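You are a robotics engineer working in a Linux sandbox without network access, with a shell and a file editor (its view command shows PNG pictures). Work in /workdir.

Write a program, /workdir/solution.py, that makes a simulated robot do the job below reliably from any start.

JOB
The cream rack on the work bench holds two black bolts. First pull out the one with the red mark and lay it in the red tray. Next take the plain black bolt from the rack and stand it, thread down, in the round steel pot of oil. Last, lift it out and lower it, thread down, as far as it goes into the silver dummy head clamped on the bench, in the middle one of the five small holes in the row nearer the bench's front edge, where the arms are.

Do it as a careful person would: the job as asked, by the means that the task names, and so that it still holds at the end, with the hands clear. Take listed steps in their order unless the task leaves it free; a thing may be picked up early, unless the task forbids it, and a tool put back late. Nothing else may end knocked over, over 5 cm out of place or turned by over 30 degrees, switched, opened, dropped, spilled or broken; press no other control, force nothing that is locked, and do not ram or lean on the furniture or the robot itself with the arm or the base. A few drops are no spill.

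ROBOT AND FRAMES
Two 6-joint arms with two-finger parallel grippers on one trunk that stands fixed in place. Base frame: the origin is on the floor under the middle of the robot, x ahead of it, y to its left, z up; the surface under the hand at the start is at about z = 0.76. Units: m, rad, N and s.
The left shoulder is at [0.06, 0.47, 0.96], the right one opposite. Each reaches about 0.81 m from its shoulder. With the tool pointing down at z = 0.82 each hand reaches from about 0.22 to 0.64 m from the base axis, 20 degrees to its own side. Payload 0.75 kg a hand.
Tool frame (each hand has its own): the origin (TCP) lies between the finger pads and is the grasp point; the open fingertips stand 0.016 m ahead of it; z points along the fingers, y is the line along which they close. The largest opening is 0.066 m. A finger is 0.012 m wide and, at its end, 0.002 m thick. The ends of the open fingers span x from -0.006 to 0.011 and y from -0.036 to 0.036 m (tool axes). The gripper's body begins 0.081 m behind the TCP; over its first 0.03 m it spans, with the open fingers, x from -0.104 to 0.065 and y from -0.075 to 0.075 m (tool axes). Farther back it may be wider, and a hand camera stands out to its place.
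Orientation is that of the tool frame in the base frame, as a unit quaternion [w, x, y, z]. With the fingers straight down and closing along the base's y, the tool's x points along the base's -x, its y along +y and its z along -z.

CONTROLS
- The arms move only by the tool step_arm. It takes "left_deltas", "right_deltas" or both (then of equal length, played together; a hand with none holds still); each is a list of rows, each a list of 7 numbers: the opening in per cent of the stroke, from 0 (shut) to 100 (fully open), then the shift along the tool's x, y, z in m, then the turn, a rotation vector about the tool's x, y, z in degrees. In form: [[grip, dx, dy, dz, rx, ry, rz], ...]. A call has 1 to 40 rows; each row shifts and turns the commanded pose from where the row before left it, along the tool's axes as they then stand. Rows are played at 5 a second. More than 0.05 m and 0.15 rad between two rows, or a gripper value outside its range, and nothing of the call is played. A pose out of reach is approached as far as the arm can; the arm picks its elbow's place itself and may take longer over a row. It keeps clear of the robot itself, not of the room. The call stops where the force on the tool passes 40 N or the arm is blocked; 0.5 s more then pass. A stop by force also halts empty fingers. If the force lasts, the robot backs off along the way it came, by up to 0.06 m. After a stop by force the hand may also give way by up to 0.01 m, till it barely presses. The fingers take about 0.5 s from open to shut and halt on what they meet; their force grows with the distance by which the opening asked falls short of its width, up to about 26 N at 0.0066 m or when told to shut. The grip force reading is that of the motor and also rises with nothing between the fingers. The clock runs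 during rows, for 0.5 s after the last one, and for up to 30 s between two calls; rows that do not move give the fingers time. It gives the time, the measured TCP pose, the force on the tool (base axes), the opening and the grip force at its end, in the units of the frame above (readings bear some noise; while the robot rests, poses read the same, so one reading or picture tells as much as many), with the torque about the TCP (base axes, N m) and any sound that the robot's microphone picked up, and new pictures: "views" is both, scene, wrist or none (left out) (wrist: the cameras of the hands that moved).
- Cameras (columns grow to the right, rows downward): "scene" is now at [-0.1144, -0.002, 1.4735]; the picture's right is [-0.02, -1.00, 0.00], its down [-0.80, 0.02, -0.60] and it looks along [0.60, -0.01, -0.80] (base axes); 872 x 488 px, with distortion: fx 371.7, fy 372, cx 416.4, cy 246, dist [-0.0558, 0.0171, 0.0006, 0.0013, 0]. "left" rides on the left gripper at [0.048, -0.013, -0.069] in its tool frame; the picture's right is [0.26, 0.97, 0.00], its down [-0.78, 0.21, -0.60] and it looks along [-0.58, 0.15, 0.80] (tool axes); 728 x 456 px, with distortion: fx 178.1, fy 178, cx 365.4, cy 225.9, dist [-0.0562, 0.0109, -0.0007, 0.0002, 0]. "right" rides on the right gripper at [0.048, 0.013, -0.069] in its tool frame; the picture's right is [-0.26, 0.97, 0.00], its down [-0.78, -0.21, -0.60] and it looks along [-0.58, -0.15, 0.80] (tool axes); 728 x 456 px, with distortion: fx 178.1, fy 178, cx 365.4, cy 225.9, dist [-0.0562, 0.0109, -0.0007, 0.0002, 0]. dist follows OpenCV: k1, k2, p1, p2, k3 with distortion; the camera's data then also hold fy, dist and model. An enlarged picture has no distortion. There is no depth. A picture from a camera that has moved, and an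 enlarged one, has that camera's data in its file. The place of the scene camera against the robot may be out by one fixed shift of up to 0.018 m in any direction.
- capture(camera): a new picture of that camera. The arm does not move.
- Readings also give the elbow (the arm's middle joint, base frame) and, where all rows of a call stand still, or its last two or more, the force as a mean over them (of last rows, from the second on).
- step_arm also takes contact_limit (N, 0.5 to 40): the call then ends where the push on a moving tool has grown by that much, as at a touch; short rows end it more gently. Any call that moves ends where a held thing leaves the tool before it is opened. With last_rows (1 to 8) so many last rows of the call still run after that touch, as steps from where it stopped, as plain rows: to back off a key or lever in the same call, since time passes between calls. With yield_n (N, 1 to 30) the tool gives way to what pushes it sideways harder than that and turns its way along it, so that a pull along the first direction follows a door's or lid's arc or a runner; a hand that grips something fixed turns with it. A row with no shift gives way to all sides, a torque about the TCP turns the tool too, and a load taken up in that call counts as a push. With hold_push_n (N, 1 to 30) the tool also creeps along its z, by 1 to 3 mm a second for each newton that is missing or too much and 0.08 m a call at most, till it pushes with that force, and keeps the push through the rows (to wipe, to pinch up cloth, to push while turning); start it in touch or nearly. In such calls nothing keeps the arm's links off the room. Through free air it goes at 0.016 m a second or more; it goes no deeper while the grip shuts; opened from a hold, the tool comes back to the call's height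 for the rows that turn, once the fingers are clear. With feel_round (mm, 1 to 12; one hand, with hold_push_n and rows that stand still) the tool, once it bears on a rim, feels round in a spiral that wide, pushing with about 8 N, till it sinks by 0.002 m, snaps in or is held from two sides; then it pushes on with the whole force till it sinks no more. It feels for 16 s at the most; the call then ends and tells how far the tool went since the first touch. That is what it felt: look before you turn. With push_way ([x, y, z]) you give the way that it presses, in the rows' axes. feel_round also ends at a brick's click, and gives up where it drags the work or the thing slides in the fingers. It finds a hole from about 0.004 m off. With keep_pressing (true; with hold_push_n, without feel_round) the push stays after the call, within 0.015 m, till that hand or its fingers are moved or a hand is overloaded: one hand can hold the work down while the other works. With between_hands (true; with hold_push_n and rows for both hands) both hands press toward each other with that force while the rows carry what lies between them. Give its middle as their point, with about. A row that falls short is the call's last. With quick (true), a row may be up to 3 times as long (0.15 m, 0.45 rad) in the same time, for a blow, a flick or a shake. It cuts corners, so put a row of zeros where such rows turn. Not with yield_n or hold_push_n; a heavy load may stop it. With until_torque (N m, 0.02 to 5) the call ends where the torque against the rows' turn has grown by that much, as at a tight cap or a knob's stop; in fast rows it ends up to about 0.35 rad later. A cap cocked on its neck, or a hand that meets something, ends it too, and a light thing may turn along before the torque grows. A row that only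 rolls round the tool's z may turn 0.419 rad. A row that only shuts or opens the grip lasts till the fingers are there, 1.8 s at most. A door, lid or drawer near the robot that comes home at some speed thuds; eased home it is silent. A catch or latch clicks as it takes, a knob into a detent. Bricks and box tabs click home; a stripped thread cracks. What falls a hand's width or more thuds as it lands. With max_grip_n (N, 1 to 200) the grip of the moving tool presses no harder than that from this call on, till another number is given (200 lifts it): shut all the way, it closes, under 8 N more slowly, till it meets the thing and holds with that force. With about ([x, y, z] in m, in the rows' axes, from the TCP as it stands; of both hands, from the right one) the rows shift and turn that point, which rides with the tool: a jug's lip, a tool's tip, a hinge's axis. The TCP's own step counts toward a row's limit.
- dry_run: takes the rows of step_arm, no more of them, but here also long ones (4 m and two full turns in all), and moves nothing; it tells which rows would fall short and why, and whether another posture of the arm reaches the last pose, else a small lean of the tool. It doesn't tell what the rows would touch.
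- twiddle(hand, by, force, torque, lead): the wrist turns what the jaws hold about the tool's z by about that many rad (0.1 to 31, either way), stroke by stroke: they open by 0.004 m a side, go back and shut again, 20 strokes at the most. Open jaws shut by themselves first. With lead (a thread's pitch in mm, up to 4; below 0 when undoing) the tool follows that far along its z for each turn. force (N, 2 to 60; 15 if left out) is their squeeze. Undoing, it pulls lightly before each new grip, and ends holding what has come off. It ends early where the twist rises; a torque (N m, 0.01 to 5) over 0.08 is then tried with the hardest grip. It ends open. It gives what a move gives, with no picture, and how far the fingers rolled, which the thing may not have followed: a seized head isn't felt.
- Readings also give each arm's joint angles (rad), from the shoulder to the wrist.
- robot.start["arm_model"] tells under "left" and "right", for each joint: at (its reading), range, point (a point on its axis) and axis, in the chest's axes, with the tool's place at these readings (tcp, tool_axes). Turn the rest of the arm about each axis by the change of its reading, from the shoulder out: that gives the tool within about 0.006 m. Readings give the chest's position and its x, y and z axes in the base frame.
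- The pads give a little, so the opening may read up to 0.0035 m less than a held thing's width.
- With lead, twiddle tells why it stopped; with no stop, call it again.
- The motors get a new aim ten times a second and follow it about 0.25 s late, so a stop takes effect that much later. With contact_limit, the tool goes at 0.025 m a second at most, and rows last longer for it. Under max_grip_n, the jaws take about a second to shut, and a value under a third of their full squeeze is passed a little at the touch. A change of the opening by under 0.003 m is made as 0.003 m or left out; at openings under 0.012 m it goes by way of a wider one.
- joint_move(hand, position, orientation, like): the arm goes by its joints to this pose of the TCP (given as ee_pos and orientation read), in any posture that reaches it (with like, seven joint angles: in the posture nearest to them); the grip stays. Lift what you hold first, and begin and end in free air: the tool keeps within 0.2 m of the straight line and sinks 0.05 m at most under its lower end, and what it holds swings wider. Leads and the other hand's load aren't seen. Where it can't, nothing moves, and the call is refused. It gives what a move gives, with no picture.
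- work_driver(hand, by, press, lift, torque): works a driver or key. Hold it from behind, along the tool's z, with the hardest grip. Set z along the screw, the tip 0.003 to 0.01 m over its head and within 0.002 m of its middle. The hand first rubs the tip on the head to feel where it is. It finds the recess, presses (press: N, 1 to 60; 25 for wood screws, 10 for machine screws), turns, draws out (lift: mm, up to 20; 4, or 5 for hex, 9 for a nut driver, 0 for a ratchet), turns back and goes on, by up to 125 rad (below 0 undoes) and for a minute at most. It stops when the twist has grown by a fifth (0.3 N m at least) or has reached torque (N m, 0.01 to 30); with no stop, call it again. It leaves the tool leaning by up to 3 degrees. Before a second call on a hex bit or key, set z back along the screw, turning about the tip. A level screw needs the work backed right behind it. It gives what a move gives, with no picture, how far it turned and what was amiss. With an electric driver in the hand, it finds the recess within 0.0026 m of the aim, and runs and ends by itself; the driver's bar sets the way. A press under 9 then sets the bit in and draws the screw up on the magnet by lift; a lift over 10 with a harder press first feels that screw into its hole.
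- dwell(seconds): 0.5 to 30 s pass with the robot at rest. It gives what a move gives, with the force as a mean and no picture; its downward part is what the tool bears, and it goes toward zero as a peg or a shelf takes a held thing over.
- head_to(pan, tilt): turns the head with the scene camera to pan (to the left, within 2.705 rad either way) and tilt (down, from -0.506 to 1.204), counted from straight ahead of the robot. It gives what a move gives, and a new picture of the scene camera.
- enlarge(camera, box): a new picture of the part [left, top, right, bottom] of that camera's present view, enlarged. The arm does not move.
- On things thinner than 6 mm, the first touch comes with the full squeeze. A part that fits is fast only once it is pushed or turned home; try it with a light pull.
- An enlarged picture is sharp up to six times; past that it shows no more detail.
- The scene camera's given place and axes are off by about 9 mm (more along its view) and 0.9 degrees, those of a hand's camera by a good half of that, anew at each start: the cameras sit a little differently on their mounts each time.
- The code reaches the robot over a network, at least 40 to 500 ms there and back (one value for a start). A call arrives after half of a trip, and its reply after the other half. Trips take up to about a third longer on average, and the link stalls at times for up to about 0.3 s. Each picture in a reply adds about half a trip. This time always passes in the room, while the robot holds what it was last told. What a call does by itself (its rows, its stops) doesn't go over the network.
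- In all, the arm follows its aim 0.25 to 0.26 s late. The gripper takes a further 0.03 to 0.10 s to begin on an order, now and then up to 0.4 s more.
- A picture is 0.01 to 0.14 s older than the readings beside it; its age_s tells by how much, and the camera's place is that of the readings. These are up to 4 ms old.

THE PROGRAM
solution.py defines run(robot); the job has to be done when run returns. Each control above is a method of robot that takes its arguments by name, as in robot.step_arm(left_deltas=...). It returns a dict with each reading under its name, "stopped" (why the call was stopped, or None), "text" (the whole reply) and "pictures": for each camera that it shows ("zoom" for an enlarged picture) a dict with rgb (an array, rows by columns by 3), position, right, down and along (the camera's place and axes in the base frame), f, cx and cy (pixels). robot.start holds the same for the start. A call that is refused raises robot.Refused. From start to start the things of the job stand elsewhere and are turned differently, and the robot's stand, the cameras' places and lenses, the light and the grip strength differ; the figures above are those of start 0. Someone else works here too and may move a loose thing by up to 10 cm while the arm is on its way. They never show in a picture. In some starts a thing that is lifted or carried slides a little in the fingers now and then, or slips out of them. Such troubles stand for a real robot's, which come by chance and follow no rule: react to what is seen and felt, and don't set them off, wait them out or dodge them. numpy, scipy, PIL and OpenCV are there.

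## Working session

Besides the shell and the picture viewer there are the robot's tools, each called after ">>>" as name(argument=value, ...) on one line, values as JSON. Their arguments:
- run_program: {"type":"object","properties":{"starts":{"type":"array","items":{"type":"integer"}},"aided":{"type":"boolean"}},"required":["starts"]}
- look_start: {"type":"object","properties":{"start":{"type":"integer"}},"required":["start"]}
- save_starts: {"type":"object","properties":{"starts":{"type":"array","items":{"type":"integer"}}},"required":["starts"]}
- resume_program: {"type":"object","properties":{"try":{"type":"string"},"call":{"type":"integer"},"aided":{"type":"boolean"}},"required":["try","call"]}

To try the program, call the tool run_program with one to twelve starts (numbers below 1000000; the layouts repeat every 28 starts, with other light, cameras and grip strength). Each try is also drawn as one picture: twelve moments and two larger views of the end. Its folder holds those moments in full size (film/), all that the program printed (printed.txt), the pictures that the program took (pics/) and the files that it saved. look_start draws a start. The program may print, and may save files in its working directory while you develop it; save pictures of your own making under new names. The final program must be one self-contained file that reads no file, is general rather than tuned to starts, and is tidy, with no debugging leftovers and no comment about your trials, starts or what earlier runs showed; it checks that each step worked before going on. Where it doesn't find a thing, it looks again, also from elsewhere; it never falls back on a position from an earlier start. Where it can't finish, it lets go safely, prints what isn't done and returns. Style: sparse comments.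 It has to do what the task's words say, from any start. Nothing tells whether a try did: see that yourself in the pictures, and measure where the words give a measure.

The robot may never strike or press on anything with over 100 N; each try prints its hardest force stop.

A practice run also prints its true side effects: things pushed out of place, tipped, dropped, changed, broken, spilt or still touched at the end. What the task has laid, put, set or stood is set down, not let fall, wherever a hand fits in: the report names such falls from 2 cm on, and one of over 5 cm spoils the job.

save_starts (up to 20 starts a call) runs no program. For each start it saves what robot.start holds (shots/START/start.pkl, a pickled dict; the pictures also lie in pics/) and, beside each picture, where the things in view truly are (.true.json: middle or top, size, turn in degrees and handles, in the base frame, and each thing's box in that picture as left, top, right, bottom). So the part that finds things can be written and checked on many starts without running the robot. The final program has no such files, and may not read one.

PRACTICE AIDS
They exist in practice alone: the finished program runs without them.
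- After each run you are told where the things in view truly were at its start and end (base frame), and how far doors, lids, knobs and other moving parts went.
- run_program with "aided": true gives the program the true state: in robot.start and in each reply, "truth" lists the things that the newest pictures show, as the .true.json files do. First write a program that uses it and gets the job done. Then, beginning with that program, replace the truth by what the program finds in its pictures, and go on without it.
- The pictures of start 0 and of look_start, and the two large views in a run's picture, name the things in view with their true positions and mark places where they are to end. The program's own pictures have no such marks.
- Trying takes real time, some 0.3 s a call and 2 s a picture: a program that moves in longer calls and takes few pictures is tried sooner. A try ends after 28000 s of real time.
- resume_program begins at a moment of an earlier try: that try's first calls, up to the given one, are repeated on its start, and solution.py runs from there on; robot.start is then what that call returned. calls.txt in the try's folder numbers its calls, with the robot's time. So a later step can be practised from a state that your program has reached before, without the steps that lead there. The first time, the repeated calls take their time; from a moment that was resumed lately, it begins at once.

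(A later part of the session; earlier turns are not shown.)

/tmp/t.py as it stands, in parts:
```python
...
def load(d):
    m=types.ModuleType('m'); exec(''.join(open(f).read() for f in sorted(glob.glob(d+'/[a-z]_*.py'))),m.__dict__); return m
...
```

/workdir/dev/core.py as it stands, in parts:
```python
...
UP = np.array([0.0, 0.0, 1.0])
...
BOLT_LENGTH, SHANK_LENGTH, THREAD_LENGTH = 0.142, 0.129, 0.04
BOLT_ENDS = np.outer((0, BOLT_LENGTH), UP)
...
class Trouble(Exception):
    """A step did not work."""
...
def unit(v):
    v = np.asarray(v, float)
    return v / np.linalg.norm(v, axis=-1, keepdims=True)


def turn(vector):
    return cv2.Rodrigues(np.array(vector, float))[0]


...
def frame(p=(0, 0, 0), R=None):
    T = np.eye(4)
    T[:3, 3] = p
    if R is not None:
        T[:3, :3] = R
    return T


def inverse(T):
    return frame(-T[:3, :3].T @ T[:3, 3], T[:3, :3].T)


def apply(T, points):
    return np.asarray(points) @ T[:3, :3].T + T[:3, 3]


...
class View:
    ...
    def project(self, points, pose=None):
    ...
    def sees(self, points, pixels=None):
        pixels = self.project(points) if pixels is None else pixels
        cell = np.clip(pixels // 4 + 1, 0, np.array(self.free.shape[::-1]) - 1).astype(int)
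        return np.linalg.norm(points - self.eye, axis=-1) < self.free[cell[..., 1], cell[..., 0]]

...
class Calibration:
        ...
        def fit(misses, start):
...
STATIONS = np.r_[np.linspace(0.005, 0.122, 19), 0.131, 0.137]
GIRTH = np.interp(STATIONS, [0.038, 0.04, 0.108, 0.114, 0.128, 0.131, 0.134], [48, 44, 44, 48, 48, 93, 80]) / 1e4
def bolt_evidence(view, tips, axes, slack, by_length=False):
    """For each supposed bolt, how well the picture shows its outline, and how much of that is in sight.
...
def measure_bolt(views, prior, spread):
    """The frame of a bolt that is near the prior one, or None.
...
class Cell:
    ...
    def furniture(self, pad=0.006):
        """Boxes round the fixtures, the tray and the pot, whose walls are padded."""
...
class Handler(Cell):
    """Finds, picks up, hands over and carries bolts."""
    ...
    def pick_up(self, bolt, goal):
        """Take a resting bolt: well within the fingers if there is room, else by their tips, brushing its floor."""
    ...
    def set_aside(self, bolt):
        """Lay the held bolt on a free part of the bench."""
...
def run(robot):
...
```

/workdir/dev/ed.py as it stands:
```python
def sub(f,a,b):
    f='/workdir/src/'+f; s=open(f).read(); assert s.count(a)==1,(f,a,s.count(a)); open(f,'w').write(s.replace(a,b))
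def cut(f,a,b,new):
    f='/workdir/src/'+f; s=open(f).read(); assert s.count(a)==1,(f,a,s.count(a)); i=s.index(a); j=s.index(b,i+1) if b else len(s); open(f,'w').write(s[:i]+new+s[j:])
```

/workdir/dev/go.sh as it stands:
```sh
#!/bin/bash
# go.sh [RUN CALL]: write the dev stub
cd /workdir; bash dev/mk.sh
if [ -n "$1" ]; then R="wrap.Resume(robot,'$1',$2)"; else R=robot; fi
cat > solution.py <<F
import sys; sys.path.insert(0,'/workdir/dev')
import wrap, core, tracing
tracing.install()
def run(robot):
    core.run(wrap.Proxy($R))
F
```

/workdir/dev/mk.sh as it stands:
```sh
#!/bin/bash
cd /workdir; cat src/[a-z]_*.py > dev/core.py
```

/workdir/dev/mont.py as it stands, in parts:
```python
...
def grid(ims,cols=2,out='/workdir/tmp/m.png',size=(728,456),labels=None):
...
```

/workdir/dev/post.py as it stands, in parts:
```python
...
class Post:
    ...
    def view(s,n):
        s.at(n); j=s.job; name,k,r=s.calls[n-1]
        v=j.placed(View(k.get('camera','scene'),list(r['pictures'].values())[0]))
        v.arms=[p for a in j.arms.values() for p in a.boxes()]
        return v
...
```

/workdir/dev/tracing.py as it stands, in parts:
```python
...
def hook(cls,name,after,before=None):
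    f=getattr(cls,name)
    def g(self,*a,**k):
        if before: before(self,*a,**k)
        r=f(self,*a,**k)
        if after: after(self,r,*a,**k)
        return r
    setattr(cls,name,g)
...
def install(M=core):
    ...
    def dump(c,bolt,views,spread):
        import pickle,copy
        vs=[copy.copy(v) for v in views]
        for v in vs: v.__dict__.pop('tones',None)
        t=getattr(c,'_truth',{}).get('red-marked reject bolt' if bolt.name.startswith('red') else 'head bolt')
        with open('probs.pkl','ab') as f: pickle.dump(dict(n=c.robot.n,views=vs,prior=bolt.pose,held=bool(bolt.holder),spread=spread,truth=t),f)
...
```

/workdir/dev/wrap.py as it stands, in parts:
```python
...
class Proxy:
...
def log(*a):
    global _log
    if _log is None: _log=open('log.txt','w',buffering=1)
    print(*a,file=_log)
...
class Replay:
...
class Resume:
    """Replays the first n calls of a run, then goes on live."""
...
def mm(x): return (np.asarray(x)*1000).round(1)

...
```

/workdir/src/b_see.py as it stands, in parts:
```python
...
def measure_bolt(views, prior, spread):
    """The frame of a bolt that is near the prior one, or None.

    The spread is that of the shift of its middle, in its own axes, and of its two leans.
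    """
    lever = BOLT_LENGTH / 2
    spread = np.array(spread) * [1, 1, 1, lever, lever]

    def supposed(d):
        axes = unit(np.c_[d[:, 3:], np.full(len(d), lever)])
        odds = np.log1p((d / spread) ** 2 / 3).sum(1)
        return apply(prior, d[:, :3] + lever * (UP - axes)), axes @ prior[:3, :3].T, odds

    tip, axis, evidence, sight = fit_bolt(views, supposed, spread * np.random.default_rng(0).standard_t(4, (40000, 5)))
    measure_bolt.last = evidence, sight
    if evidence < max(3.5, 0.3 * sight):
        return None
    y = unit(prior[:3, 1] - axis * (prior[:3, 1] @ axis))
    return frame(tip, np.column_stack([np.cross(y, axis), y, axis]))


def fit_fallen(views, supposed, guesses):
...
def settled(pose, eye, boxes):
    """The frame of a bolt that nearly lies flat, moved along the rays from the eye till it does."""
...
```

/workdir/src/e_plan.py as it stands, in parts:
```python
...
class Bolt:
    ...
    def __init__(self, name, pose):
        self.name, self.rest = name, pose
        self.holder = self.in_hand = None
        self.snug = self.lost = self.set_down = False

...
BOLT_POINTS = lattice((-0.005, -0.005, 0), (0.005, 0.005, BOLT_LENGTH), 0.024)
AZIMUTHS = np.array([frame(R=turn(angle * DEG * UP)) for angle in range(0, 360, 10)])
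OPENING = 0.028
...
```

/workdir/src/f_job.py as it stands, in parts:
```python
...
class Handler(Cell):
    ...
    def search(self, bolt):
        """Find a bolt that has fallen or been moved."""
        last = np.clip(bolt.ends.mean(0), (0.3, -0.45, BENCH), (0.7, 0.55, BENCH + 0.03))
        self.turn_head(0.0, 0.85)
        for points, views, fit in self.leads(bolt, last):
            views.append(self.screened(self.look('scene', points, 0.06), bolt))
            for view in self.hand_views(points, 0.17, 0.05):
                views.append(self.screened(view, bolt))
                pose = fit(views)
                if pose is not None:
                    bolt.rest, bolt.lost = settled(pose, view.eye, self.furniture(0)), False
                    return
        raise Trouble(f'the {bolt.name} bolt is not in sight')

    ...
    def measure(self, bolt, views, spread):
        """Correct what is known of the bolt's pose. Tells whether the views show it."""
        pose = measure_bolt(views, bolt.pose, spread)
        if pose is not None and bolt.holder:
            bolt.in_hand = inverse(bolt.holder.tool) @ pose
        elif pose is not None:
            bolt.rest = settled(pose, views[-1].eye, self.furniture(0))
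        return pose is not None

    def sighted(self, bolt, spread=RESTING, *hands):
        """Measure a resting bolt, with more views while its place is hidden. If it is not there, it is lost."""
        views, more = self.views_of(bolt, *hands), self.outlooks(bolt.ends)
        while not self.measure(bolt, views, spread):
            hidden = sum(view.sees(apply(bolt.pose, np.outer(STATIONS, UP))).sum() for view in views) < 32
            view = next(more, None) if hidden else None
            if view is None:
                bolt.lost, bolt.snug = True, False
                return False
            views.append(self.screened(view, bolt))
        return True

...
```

```bash
cd /workdir; ls runs/047_start822/pics | tr '\n' ' ' | cut -c900-2200; cat dev/mont.py; cat > tmp/t_flip.py <<'E'
import sys; sys.path.insert(0,'/workdir/dev')
import pickle, numpy as np, core
from core import *
def probs(run):
    f=open(f'/workdir/runs/{run}/probs.pkl','rb')
    try:
        while True: yield pickle.load(f)
    except EOFError: pass
FLIP=frame(BOLT_LENGTH*UP,turn([0,np.pi,0]))
for p in probs(sys.argv[1]):
    if not int(sys.argv[2])<=p['n']<=int(sys.argv[3]): continue
    out=[]
    for prior in (p['prior'],p['prior']@FLIP):
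        sp=np.array(p['spread']); sp[2]=max(sp[2],0.008)
        T=measure_bolt(p['views'],prior,sp); out.append(np.round(measure_bolt.last,1))
    print(p['n'],[v.camera for v in p['views']],p['held'],out,p['truth'][1]['tilt'] if p['truth'] else '')
E
OMP_NUM_THREADS=1 python tmp/t_flip.py 047_start822 0 301
```

```text
n 136_scene.png 137_zoom.json 137_zoom.png 138_zoom.json 138_zoom.png 143_zoom.json 143_zoom.png 152_zoom.json 152_zoom.png 153_zoom.json 153_zoom.png 162_zoom.json 162_zoom.png 163_zoom.json 163_zoom.png 164_zoom.json 164_zoom.png 171_zoom.json 171_zoom.png 173_zoom.json 173_zoom.png 174_zoom.json 174_zoom.png 181_zoom.json 181_zoom.png 182_zoom.json 182_zoom.png 201_zoom.json 201_zoom.png 202_zoom.json 202_zoom.png 212_zoom.json 212_zoom.png 213_zoom.json 213_zoom.png 214_zoom.json 214_zoom.png 220_zoom.json 220_zoom.png 221_zoom.json 221_zoom.png 222_zoom.json 222_zoom.png 228_zoom.json 228_zoom.png 229_zoom.json 229_zoom.png 234_zoom.json 234_zoom.png 235_zoom.json 235_zoom.png 238_zoom.json 238_zoom.png 240_zoom.json 240_zoom.png 241_zoom.json 241_zoom.png 249_zoom.json 249_zoom.png 250_zoom.json 250_zoom.png 259_zoom.json 259_zoom.png 260_zoom.json 260_zoom.png 262_zoom.json 262_zoom.png 263_scene.json 263_scene.png 264_zoom.json 264_zoom.png 269_zoom.json 269_zoom.png 276_zoom.json 276_zoom.png 280_zoom.json 280_zoom.png 281_zoom.json 281_zoom.png 286_zoom.json 286_zoom.png 294_zoom.json 294_zoom.png 295_zoom.json 295_zoom.png 313_zoom.json 313_zoom.png 314_zoom.json 314_zoom.png 326_zoom.json 326_zoom.png 327_zoom.json 327_zoom.png 331_zoom.json 331_zoom.png 332_zoom.json 
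import sys
sys.path.insert(0,'/workdir/dev')
from PIL import Image, ImageDraw
import wrap, numpy as np
def grid(ims,cols=2,out='/workdir/tmp/m.png',size=(728,456),labels=None):
    w,h=size; m=Image.new('RGB',(cols*w,-(-len(ims)//cols)*h))
    for i,im in enumerate(ims):
        im=Image.fromarray(im)
        if im.size[0]<800 and im.size[1]==456: im=im.rotate(180)
        im=im.resize(size,Image.LANCZOS)
        if labels: ImageDraw.Draw(im).text((4,4),str(labels[i]),fill=(255,255,0))
        m.paste(im,((i%cols)*w,(i//cols)*h))
    m.save(out)
def pic(calls,n): return list(calls[int(n)-1][2]['pictures'].values())[0]
if __name__=='__main__':
    s,calls=wrap.load(sys.argv[1]); calls=[c for c in calls if isinstance(c[2],dict)]
    ns=sys.argv[2:]
    grid([np.asarray(pic(calls,n)['rgb']) for n in ns],labels=ns,cols=2 if len(ns)<7 else 3,size=(728,456) if len(ns)<7 else (560,350))
80 ['scene', 'right'] False [array([18.6, 30. ]), array([16., 30.])] 0
97 ['scene', 'right'] False [array([28.4, 50. ]), array([23.7, 50. ])] 88
108 ['scene'] False [array([10.8, 15. ]), array([10., 16.])] 0
124 ['scene', 'right'] False [array([28.7, 50. ]), array([23.9, 50. ])] 88
133 ['scene', 'right'] True [array([21.5, 35. ]), array([18.6, 33. ])] 84
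143 ['scene', 'right'] False [array([27.4, 50. ]), array([23.2, 50. ])] 88
150 ['scene', 'right'] False [array([19.1, 30. ]), array([17.2, 32. ])] 0
168 ['scene', 'right'] False [array([28.1, 50. ]), array([24.4, 50. ])] 88
178 ['scene', 'right'] True [array([21., 41.]), array([16.1, 40. ])] 6
185 ['scene', 'right'] True [array([23.8, 39. ]), array([20.2, 39. ])] 1
192 ['scene', 'right'] True [array([20.3, 39. ]), array([17.5, 37. ])] 0
198 ['scene', 'right'] False [array([20.3, 40. ]), array([18.6, 38. ])] 0
204 ['scene', 'right'] False [array([22.1, 42. ]), array([19.8, 43. ])] 0
212 ['scene', 'left'] False [array([22., 42.]), array([20.7, 39. ])] 0
223 ['scene'] False [array([14.3, 25. ]), array([12.9, 25. ])] 88
254 ['scene', 'right'] False [array([ 9.3, 26. ]), array([10.5, 34. ])] 88
272 ['scene', 'right'] False [array([22.7, 49. ]), array([30.4, 50. ])] 88
284 ['scene', 'right'] True [array([21.7, 38. ]), array([24.6, 37. ])] 175
289 ['scene', 'right'] True [array([20.9, 38. ]), array([23.8, 37. ])] 179
295 ['scene', 'right'] True [array([22.5, 40. ]), array([25.4, 38. ])] 180
300 ['scene', 'right'] True [array([21.6, 39. ]), array([25.4, 38. ])] 180
```

```bash
cd /workdir; sed -n '147,163p' runs/047_start822/log.txt | cut -c1-150; python dev/mont.py 047_start822 238 240 246 253 254 272
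```

```text
#223 == search plain centre [ 416.4 -183.8  919. ] tilt 1.7 [-1.7  0.2]
#226   grip right 0.066 -> 0.0659
#228   travel right [38.  7. 94. -0. 69.  0.] [ 389. -210.  997.]
#232   travel right [ 12. -29. 111.  -0.  89.   0.] [ 286. -422. 1098.]
  fit_fallen ['scene', 'right'] [ 2.4 13.4] None
#233   grip left 0.066 -> 0.0659
#235   travel left [-62.  34.  67.   0.  38.  -0.] [362. -89. 956.]
#239   travel left [-12. -29. 111.  -0.  89.   0.] [ 284.  422. 1096.]
  fit_fallen ['scene', 'right', 'left'] [ 2.8 31.7] None
  fit_fallen ['scene'] [ 8.7 16.8] [[438.0, -309.0, 765.0], [485.0, -176.0, 765.0]]
#242   grip right 0.066 -> 0.0659
#244   travel right [ 30.  12. 100.   0.  58.  -0.] [ 433. -258.  933.]
#248   travel right [ 12. -29. 111.  -0.  89.   0.] [ 286. -422. 1098.]
  fit_fallen ['scene', 'right'] [18.7 50. ] [[434.0, -307.0, 768.0], [491.0, -177.0, 761.0]]
#248 searched plain centre [ 460.6 -244.1  767.1] tilt 88.0 [21.7 53. ] truth(#246) [ 470. -244.  767.] tilt 88
#248 == set_in_head t 594.4
#248 == pick_up t 594.4Traceback (most recent call last):
  File "/workdir/dev/mont.py", line 18, in <module>
    grid([np.asarray(pic(calls,n)['rgb']) for n in ns],labels=ns,cols=2 if len(ns)<7 else 3,size=(728,456) if len(ns)<7 else (560,350))
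                     ~~~^^^^^^^^^
  File "/workdir/dev/mont.py", line 14, in pic
    def pic(calls,n): return list(calls[int(n)-1][2]['pictures'].values())[0]
                             ~~~~~~~~~~~~~~~~~~~~~~~~~~~~~~~~~~~~~~~~~~~~~^^^
IndexError: list index out of range
```

```bash
cd /workdir; python dev/mont.py 047_start822 240 241 246 253 254 272
```

```text
(no output)
```

View /workdir/tmp/m.png

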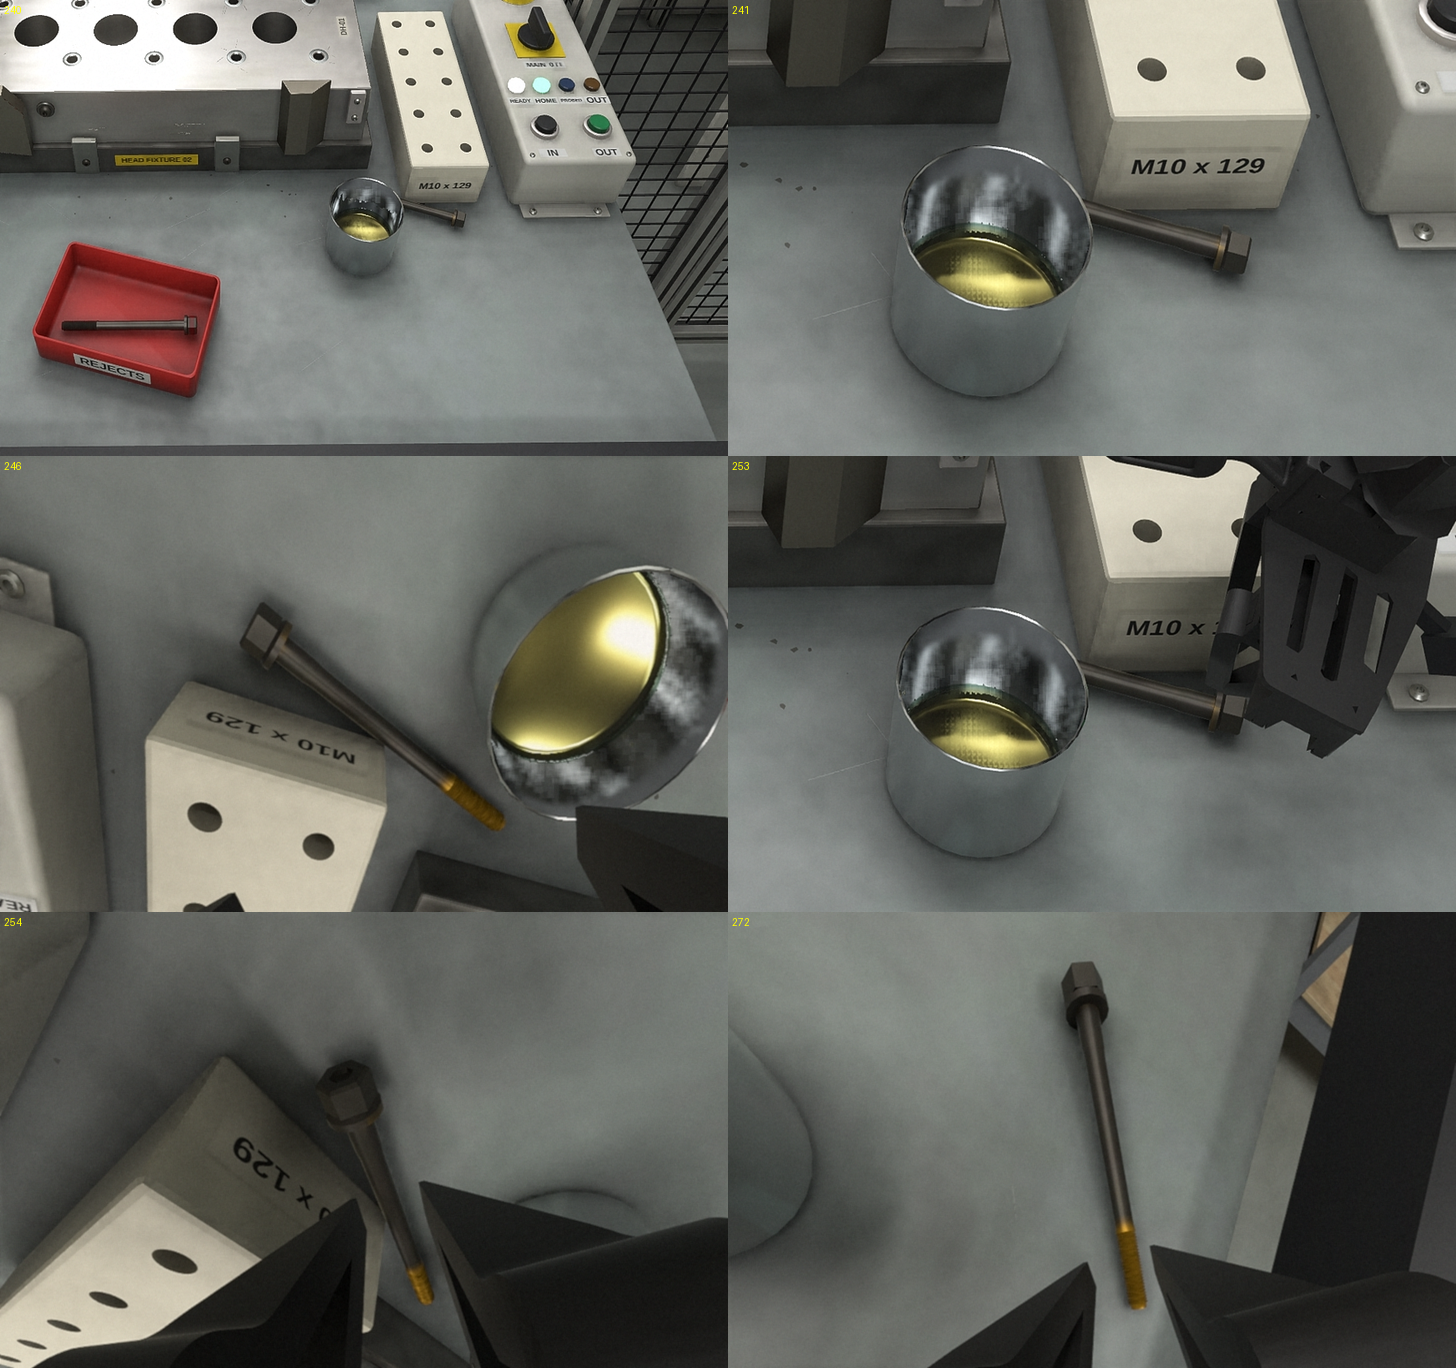

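```bash
cd /workdir/tmp; cat > t_tri.py <<'E'
import sys; sys.path.insert(0,'/workdir/dev')
import wrap, core, tracing, pickle, numpy as np
tracing.install()
todo=['lay_in_tray','stand_in_pot','set_in_head']
for n in todo: tracing.hook(core.Job,n,None,lambda c,*a,n=n:setattr(c,'_step',n))
def aside(c,r,b,g):
    if c._step in todo: todo.remove(c._step); c.set_aside(b); c.pick_up(b,g)
tracing.hook(core.Job,'pick_up',aside)
tb=core.triangulate_bolt; out=[]
def f(*a):
    r=tb(*a); out.append(([v for v in a[0]],*a[1:],r))
    if len(out)==2: pickle.dump(out,open('tri.pkl','wb')); sys.exit()
    return r
core.triangulate_bolt=f
core.run(wrap.Replay('047_start822'))
E
time OMP_NUM_THREADS=1 python t_tri.py; cat > t_tri2.py <<'E'
import sys; sys.path.insert(0,'/workdir/dev')
import pickle, numpy as np, core
from core import *
from wrap import mm
FLIP=frame(BOLT_LENGTH*UP,turn([0,np.pi,0]))
for views,eye,ends,boxes,r in pickle.load(open('tri.pkl','rb')):
    print('rough',mm(ends).tolist(),'fit',mm(apply(r,BOLT_ENDS)).tolist())
    for T in (r,r@FLIP):
        P=measure_bolt(views,T,Handler.ADRIFT); print(np.round(measure_bolt.last,1),mm(apply(P,BOLT_ENDS)).tolist())
E
OMP_NUM_THREADS=1 python t_tri2.py
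```

```text
Trouble: the red-marked bolt slipped out of the right hand
Trouble: the plain bolt slipped out of the left hand
rough [[253.8, -285.7, 765.0], [323.7, -409.2, 770.8]] fit [[253.6, -285.7, 765.9], [323.9, -409.0, 771.4]]
[27.1 50. ] [[253.5, -285.9, 766.6], [323.9, -409.1, 771.2]]
[23.2 50. ] [[324.9, -410.6, 771.0], [252.9, -288.2, 772.2]]
rough [[437.5, -309.3, 765.1], [485.2, -175.5, 765.0]] fit [[433.8, -307.1, 768.1], [490.6, -177.2, 761.3]]
[14. 37.] [[433.7, -307.1, 768.5], [490.7, -177.3, 760.1]]
[14.3 36.7] [[493.2, -177.4, 764.9], [434.9, -306.9, 764.5]]
real	3m6.485s
user	3m4.954s
sys	0m1.510s
```

```bash
cd /workdir/tmp; cat > t_tri3.py <<'E'
import sys; sys.path.insert(0,'/workdir/dev')
import pickle, numpy as np, core, mont
from core import *
from wrap import mm
FLIP=frame(BOLT_LENGTH*UP,turn([0,np.pi,0]))
views,eye,ends,boxes,r=pickle.load(open('tri.pkl','rb'))[1]
ims=[]
for T in (r,r@FLIP):
    P=measure_bolt(views,T,Handler.ADRIFT)
    for v in views:
        im=v.rgb.copy(); mid=apply(P,np.outer(STATIONS,UP)); seen=v.sees(mid)
        for p,s,g in zip(mid,seen,GIRTH):
            side=unit(np.cross(P[:3,2],p-v.eye))
            for k in (-1,1): cv2.circle(im,tuple(v.project(p+k*g*side).round().astype(int).tolist()),1,(0,255,0) if s else (255,0,0),-1)
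        ims.append(im); print(v.camera,np.round(bolt_evidence(v,P[None,:3,3],P[None,:3,2],0.0007),1).ravel())
for v in views:
    for T in (r,r@FLIP):
        P=measure_bolt([v],T,Handler.ADRIFT); print(v.camera,np.round(measure_bolt.last,1),mm(apply(P,BOLT_ENDS)).tolist())
mont.grid(ims)
E
OMP_NUM_THREADS=1 python t_tri3.py
```

```text
scene [ 5.4 12. ]
right [ 8.5 25. ]
scene [ 4.4 11. ]
right [ 9.7 25. ]
scene [ 5.5 12. ] [[432.7, -307.5, 769.4], [489.6, -177.7, 761.0]]
scene [ 5. 12.] [[490.9, -178.8, 758.1], [434.2, -308.5, 768.7]]
right [ 8.5 25. ] [[433.8, -307.1, 768.0], [490.7, -177.3, 760.1]]
right [ 9.9 25. ] [[493.8, -177.1, 764.2], [433.4, -305.5, 769.5]]
```

View /workdir/tmp/m.png

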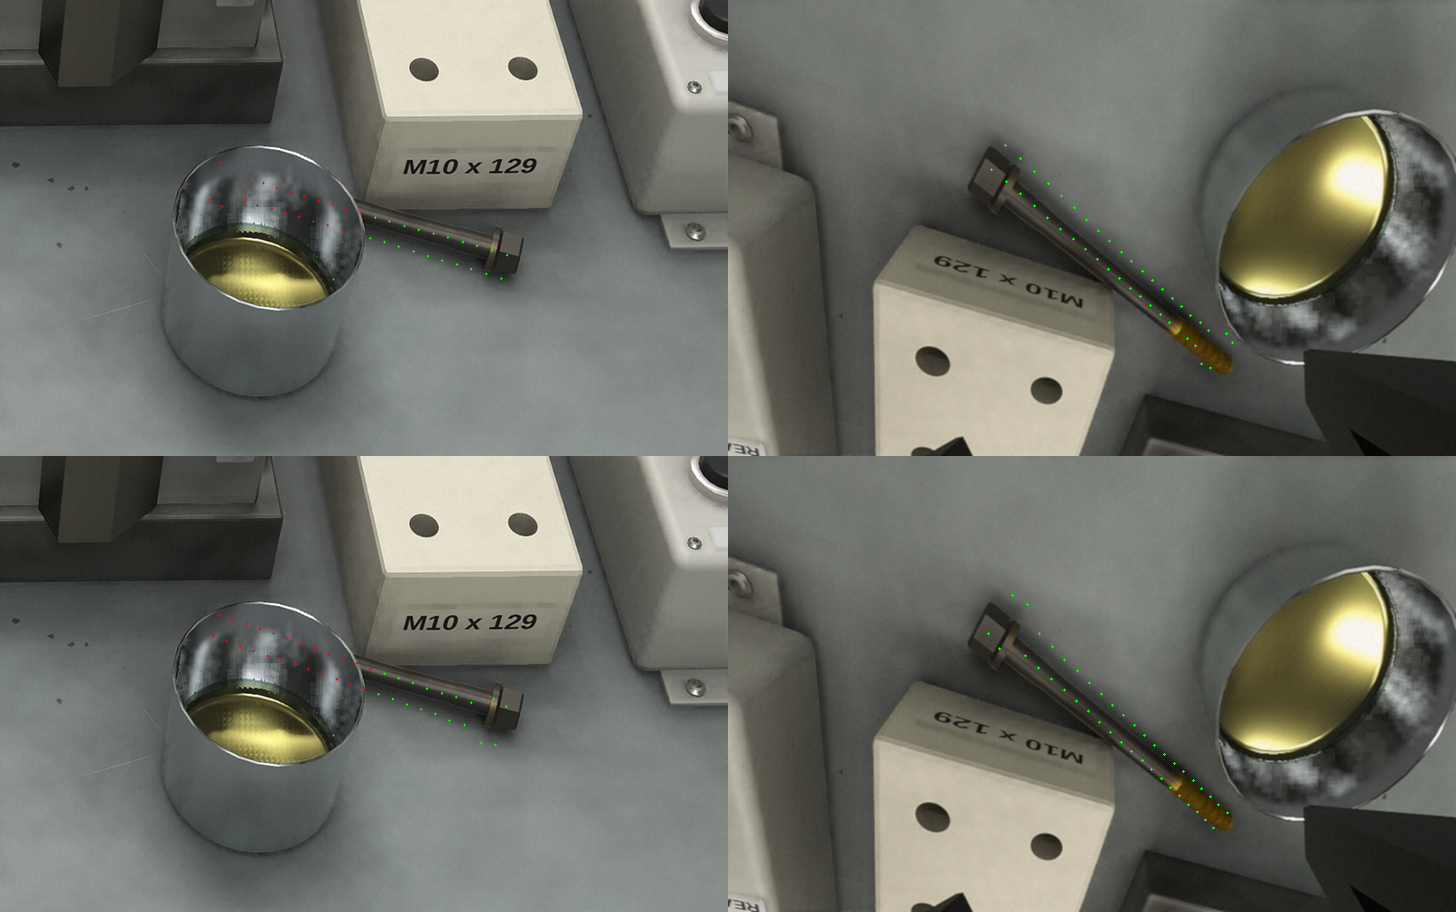

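```bash
cd /workdir; python - <<'E'
import sys; sys.path.insert(0,'dev')
from ed import *
sub('b_see.py','''    """The frame of a bolt that is near the prior one, or None.

''','''    """The frame of a bolt that is near the prior one, or None, and the merit of the fit.

''')
sub('b_see.py','''    if evidence < max(3.5, 0.3 * sight):
        return None
    y = unit(prior[:3, 1] - axis * (prior[:3, 1] @ axis))
    return frame(tip, np.column_stack([np.cross(y, axis), y, axis]))
''','''    y = unit(prior[:3, 1] - axis * (prior[:3, 1] @ axis))
    pose = frame(tip, np.column_stack([np.cross(y, axis), y, axis]))
    return pose if evidence > max(3.5, 0.3 * sight) else None, evidence - 0.15 * sight
''')
sub('e_plan.py','''self.snug = self.lost = self.set_down = False''','''self.snug = self.lost = self.set_down = self.either_way = False''')
sub('e_plan.py','''AZIMUTHS = ''','''END_FOR_END = frame(BOLT_LENGTH * UP, turn([0, np.pi, 0]))
AZIMUTHS = ''')
sub('f_job.py','''                    bolt.rest, bolt.lost = settled(pose, view.eye, self.furniture(0)), False
''','''                    bolt.rest, bolt.lost, bolt.either_way = settled(pose, view.eye, self.furniture(0)), False, True
''')
cut('f_job.py','''        pose = measure_bolt(views, bolt.pose, spread)''','''    def sighted''','''        pose, merit = measure_bolt(views, bolt.pose, spread)
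        reverse = False
        if bolt.either_way:
            turned, rival = measure_bolt(views, bolt.pose @ END_FOR_END, spread)
            reverse = turned is not None and rival > merit + 1.5
            bolt.either_way = pose is None or abs(rival - merit) < 3
            pose = turned if reverse else pose
        if pose is not None and bolt.holder:
            bolt.in_hand = inverse(bolt.holder.tool) @ pose
        elif pose is not None:
            bolt.rest = settled(pose, views[-1].eye, self.furniture(0))
        if reverse:
            raise Trouble(f'the {bolt.name} bolt is the other way round')
        return pose is not None

''')
E
grep -n '.\{121,\}' src/*.py; grep -n "measure_bolt" src/*.py dev/tracing.py | cut -c1-140; bash dev/mk.sh
cat > solution.py <<G
import sys; sys.path.insert(0,'/workdir/dev')
import wrap, core, tracing
tracing.install()
def run(robot):
    todo=['lay_in_tray','stand_in_pot','set_in_head']
    for n in todo: tracing.hook(core.Job,n,None,lambda c,*a,n=n:setattr(c,'_step',n))
    def aside(c,r,b,g):
        if c._step in todo: todo.remove(c._step); wrap.log('== ASIDE'); c.set_aside(b); c.pick_up(b,g)
    tracing.hook(core.Job,'pick_up',aside)
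    core.run(wrap.Proxy(wrap.Resume(robot,'047_start822',248)))
G
```

```text
src/b_see.py:124:def measure_bolt(views, prior, spread):
src/b_see.py:138:    measure_bolt.last = evidence, sight
src/f_job.py:14:    # Spreads for measure_bolt.
src/f_job.py:101:        pose, merit = measure_bolt(views, bolt.pose, spread)
src/f_job.py:104:            turned, rival = measure_bolt(views, bolt.pose @ END_FOR_END, spread)
dev/tracing.py:33:    hook(M.Handler,'measure',lambda c,r,b,*a,**k:log(N(c),'measure',r,np.round(M.measure_bolt.last,1),bs(b),truth(c,b)))
```

>>> resume_program(try="047_start822", call=248, aided=true)

```text
start 822: the program ran to its end; ended at 783 s after 74 calls; force stops 0; side effects: none; picture: runs/048_start822/film.png
truly, at the start (base frame, m): red-marked reject bolt middle [0.55, -0.312, 0.837], turned 48.0 degrees; reject tray top [0.327, 0.067, 0.764], turned -105.0 degrees; head bolt middle [0.5, -0.268, 0.837], turned -90.0 degrees; steel oil pot middle [0.42, -0.184, 0.79], turned 8.0 degrees; red parts tray middle [0.327, 0.067, 0.78], turned -105.0 degrees; dummy head on the bench middle [0.63, 0.033, 0.843], turned -90.0 degrees; black run-in button middle [0.515, -0.403, 0.836], slid to -0.0 (shut 0.0, open 0.004); green run-out button middle [0.515, -0.463, 0.836], slid to -0.0 (shut 0.0, open 0.004); probe tool zero button middle [0.518, 0.403, 1.016], slid to -0.0 (shut 0.0, open 0.004)
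truly, at the end (base frame, m): red-marked reject bolt middle [0.323, 0.068, 0.771], turned -9.0 degrees; reject tray top [0.327, 0.067, 0.764], turned -105.0 degrees; head bolt middle [0.582, 0.045, 0.843], turned -45.0 degrees; steel oil pot middle [0.421, -0.187, 0.79], turned 8.0 degrees; probe tool zero button middle [0.518, 0.403, 1.016], slid to -0.0 (shut 0.0, open 0.004); probe tool slide switch middle [0.518, 0.447, 1.016], slid to 0.0 (shut 0.0, open 0.012); multi-probe tool middle [0.531, 0.535, 0.973], turned -90.0 degrees; right seat foot middle [0.52, 0.391, 0.89], slid to -0.0 (shut 0.0, open 0.003); fourth probe middle [0.52, 0.439, 0.845], slid to -0.0 (shut 0.0, open 0.014); black run-in button middle [0.515, -0.403, 0.836], slid to -0.0 (shut 0.0, open 0.004); green run-out button middle [0.515, -0.463, 0.836], slid to -0.0 (shut 0.0, open 0.004); third probe middle [0.52, 0.535, 0.845], slid to -0.0 (shut 0.0, open 0.014); second probe middle [0.52, 0.631, 0.845], slid to -0.0 (shut 0.0, open 0.014); left seat foot middle [0.52, 0.679, 0.89], slid to -0.0 (shut 0.0, open 0.003); main switch middle [0.655, -0.433, 0.844], turned to 90.0 degrees (shut 0.0, open 90.0)
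truly, parts that move: black run-in button slides from 0 (shut) to 4 (open) mm: -0 at the start, -0 to -0 on the way, -0 at the end; green run-out button slides from 0 (shut) to 4 (open) mm: -0 at the start, -0 to -0 on the way, -0 at the end; probe tool zero button slides from 0 (shut) to 4 (open) mm: -0 at the start, -0 to -0 on the way, -0 at the end; main switch turns from 0 (shut) to 90 (open) degrees: 90 at the start, 90 to 90 on the way, 90 at the end; probe tool slide switch slides from 0 (shut) to 12 (open) mm: 0 at the start, 0 to 0 on the way, 0 at the end; fourth probe slides from 0 (shut) to 14 (open) mm: -0 at the start, -0 to -0 on the way, -0 at the end; third probe slides from 0 (shut) to 14 (open) mm: -0 at the start, -0 to -0 on the way, -0 at the end; second probe slides from 0 (shut) to 14 (open) mm: -0 at the start, -0 to -0 on the way, -0 at the end
Trouble: the red-marked bolt slipped out of the right hand
Trouble: the plain bolt slipped out of the left hand
Trouble: the plain bolt is the other way round
Done
```

```bash
cd /workdir; bash dev/go.sh; rm -f runs/03[3-7]_*/calls.pkl; python -c "print([(s,s%28) for s in range(2001,2001+12*37,37)])"
```

```text
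[(2001, 13), (2038, 22), (2075, 3), (2112, 12), (2149, 21), (2186, 2), (2223, 11), (2260, 20), (2297, 1), (2334, 10), (2371, 19), (2408, 0)]
```

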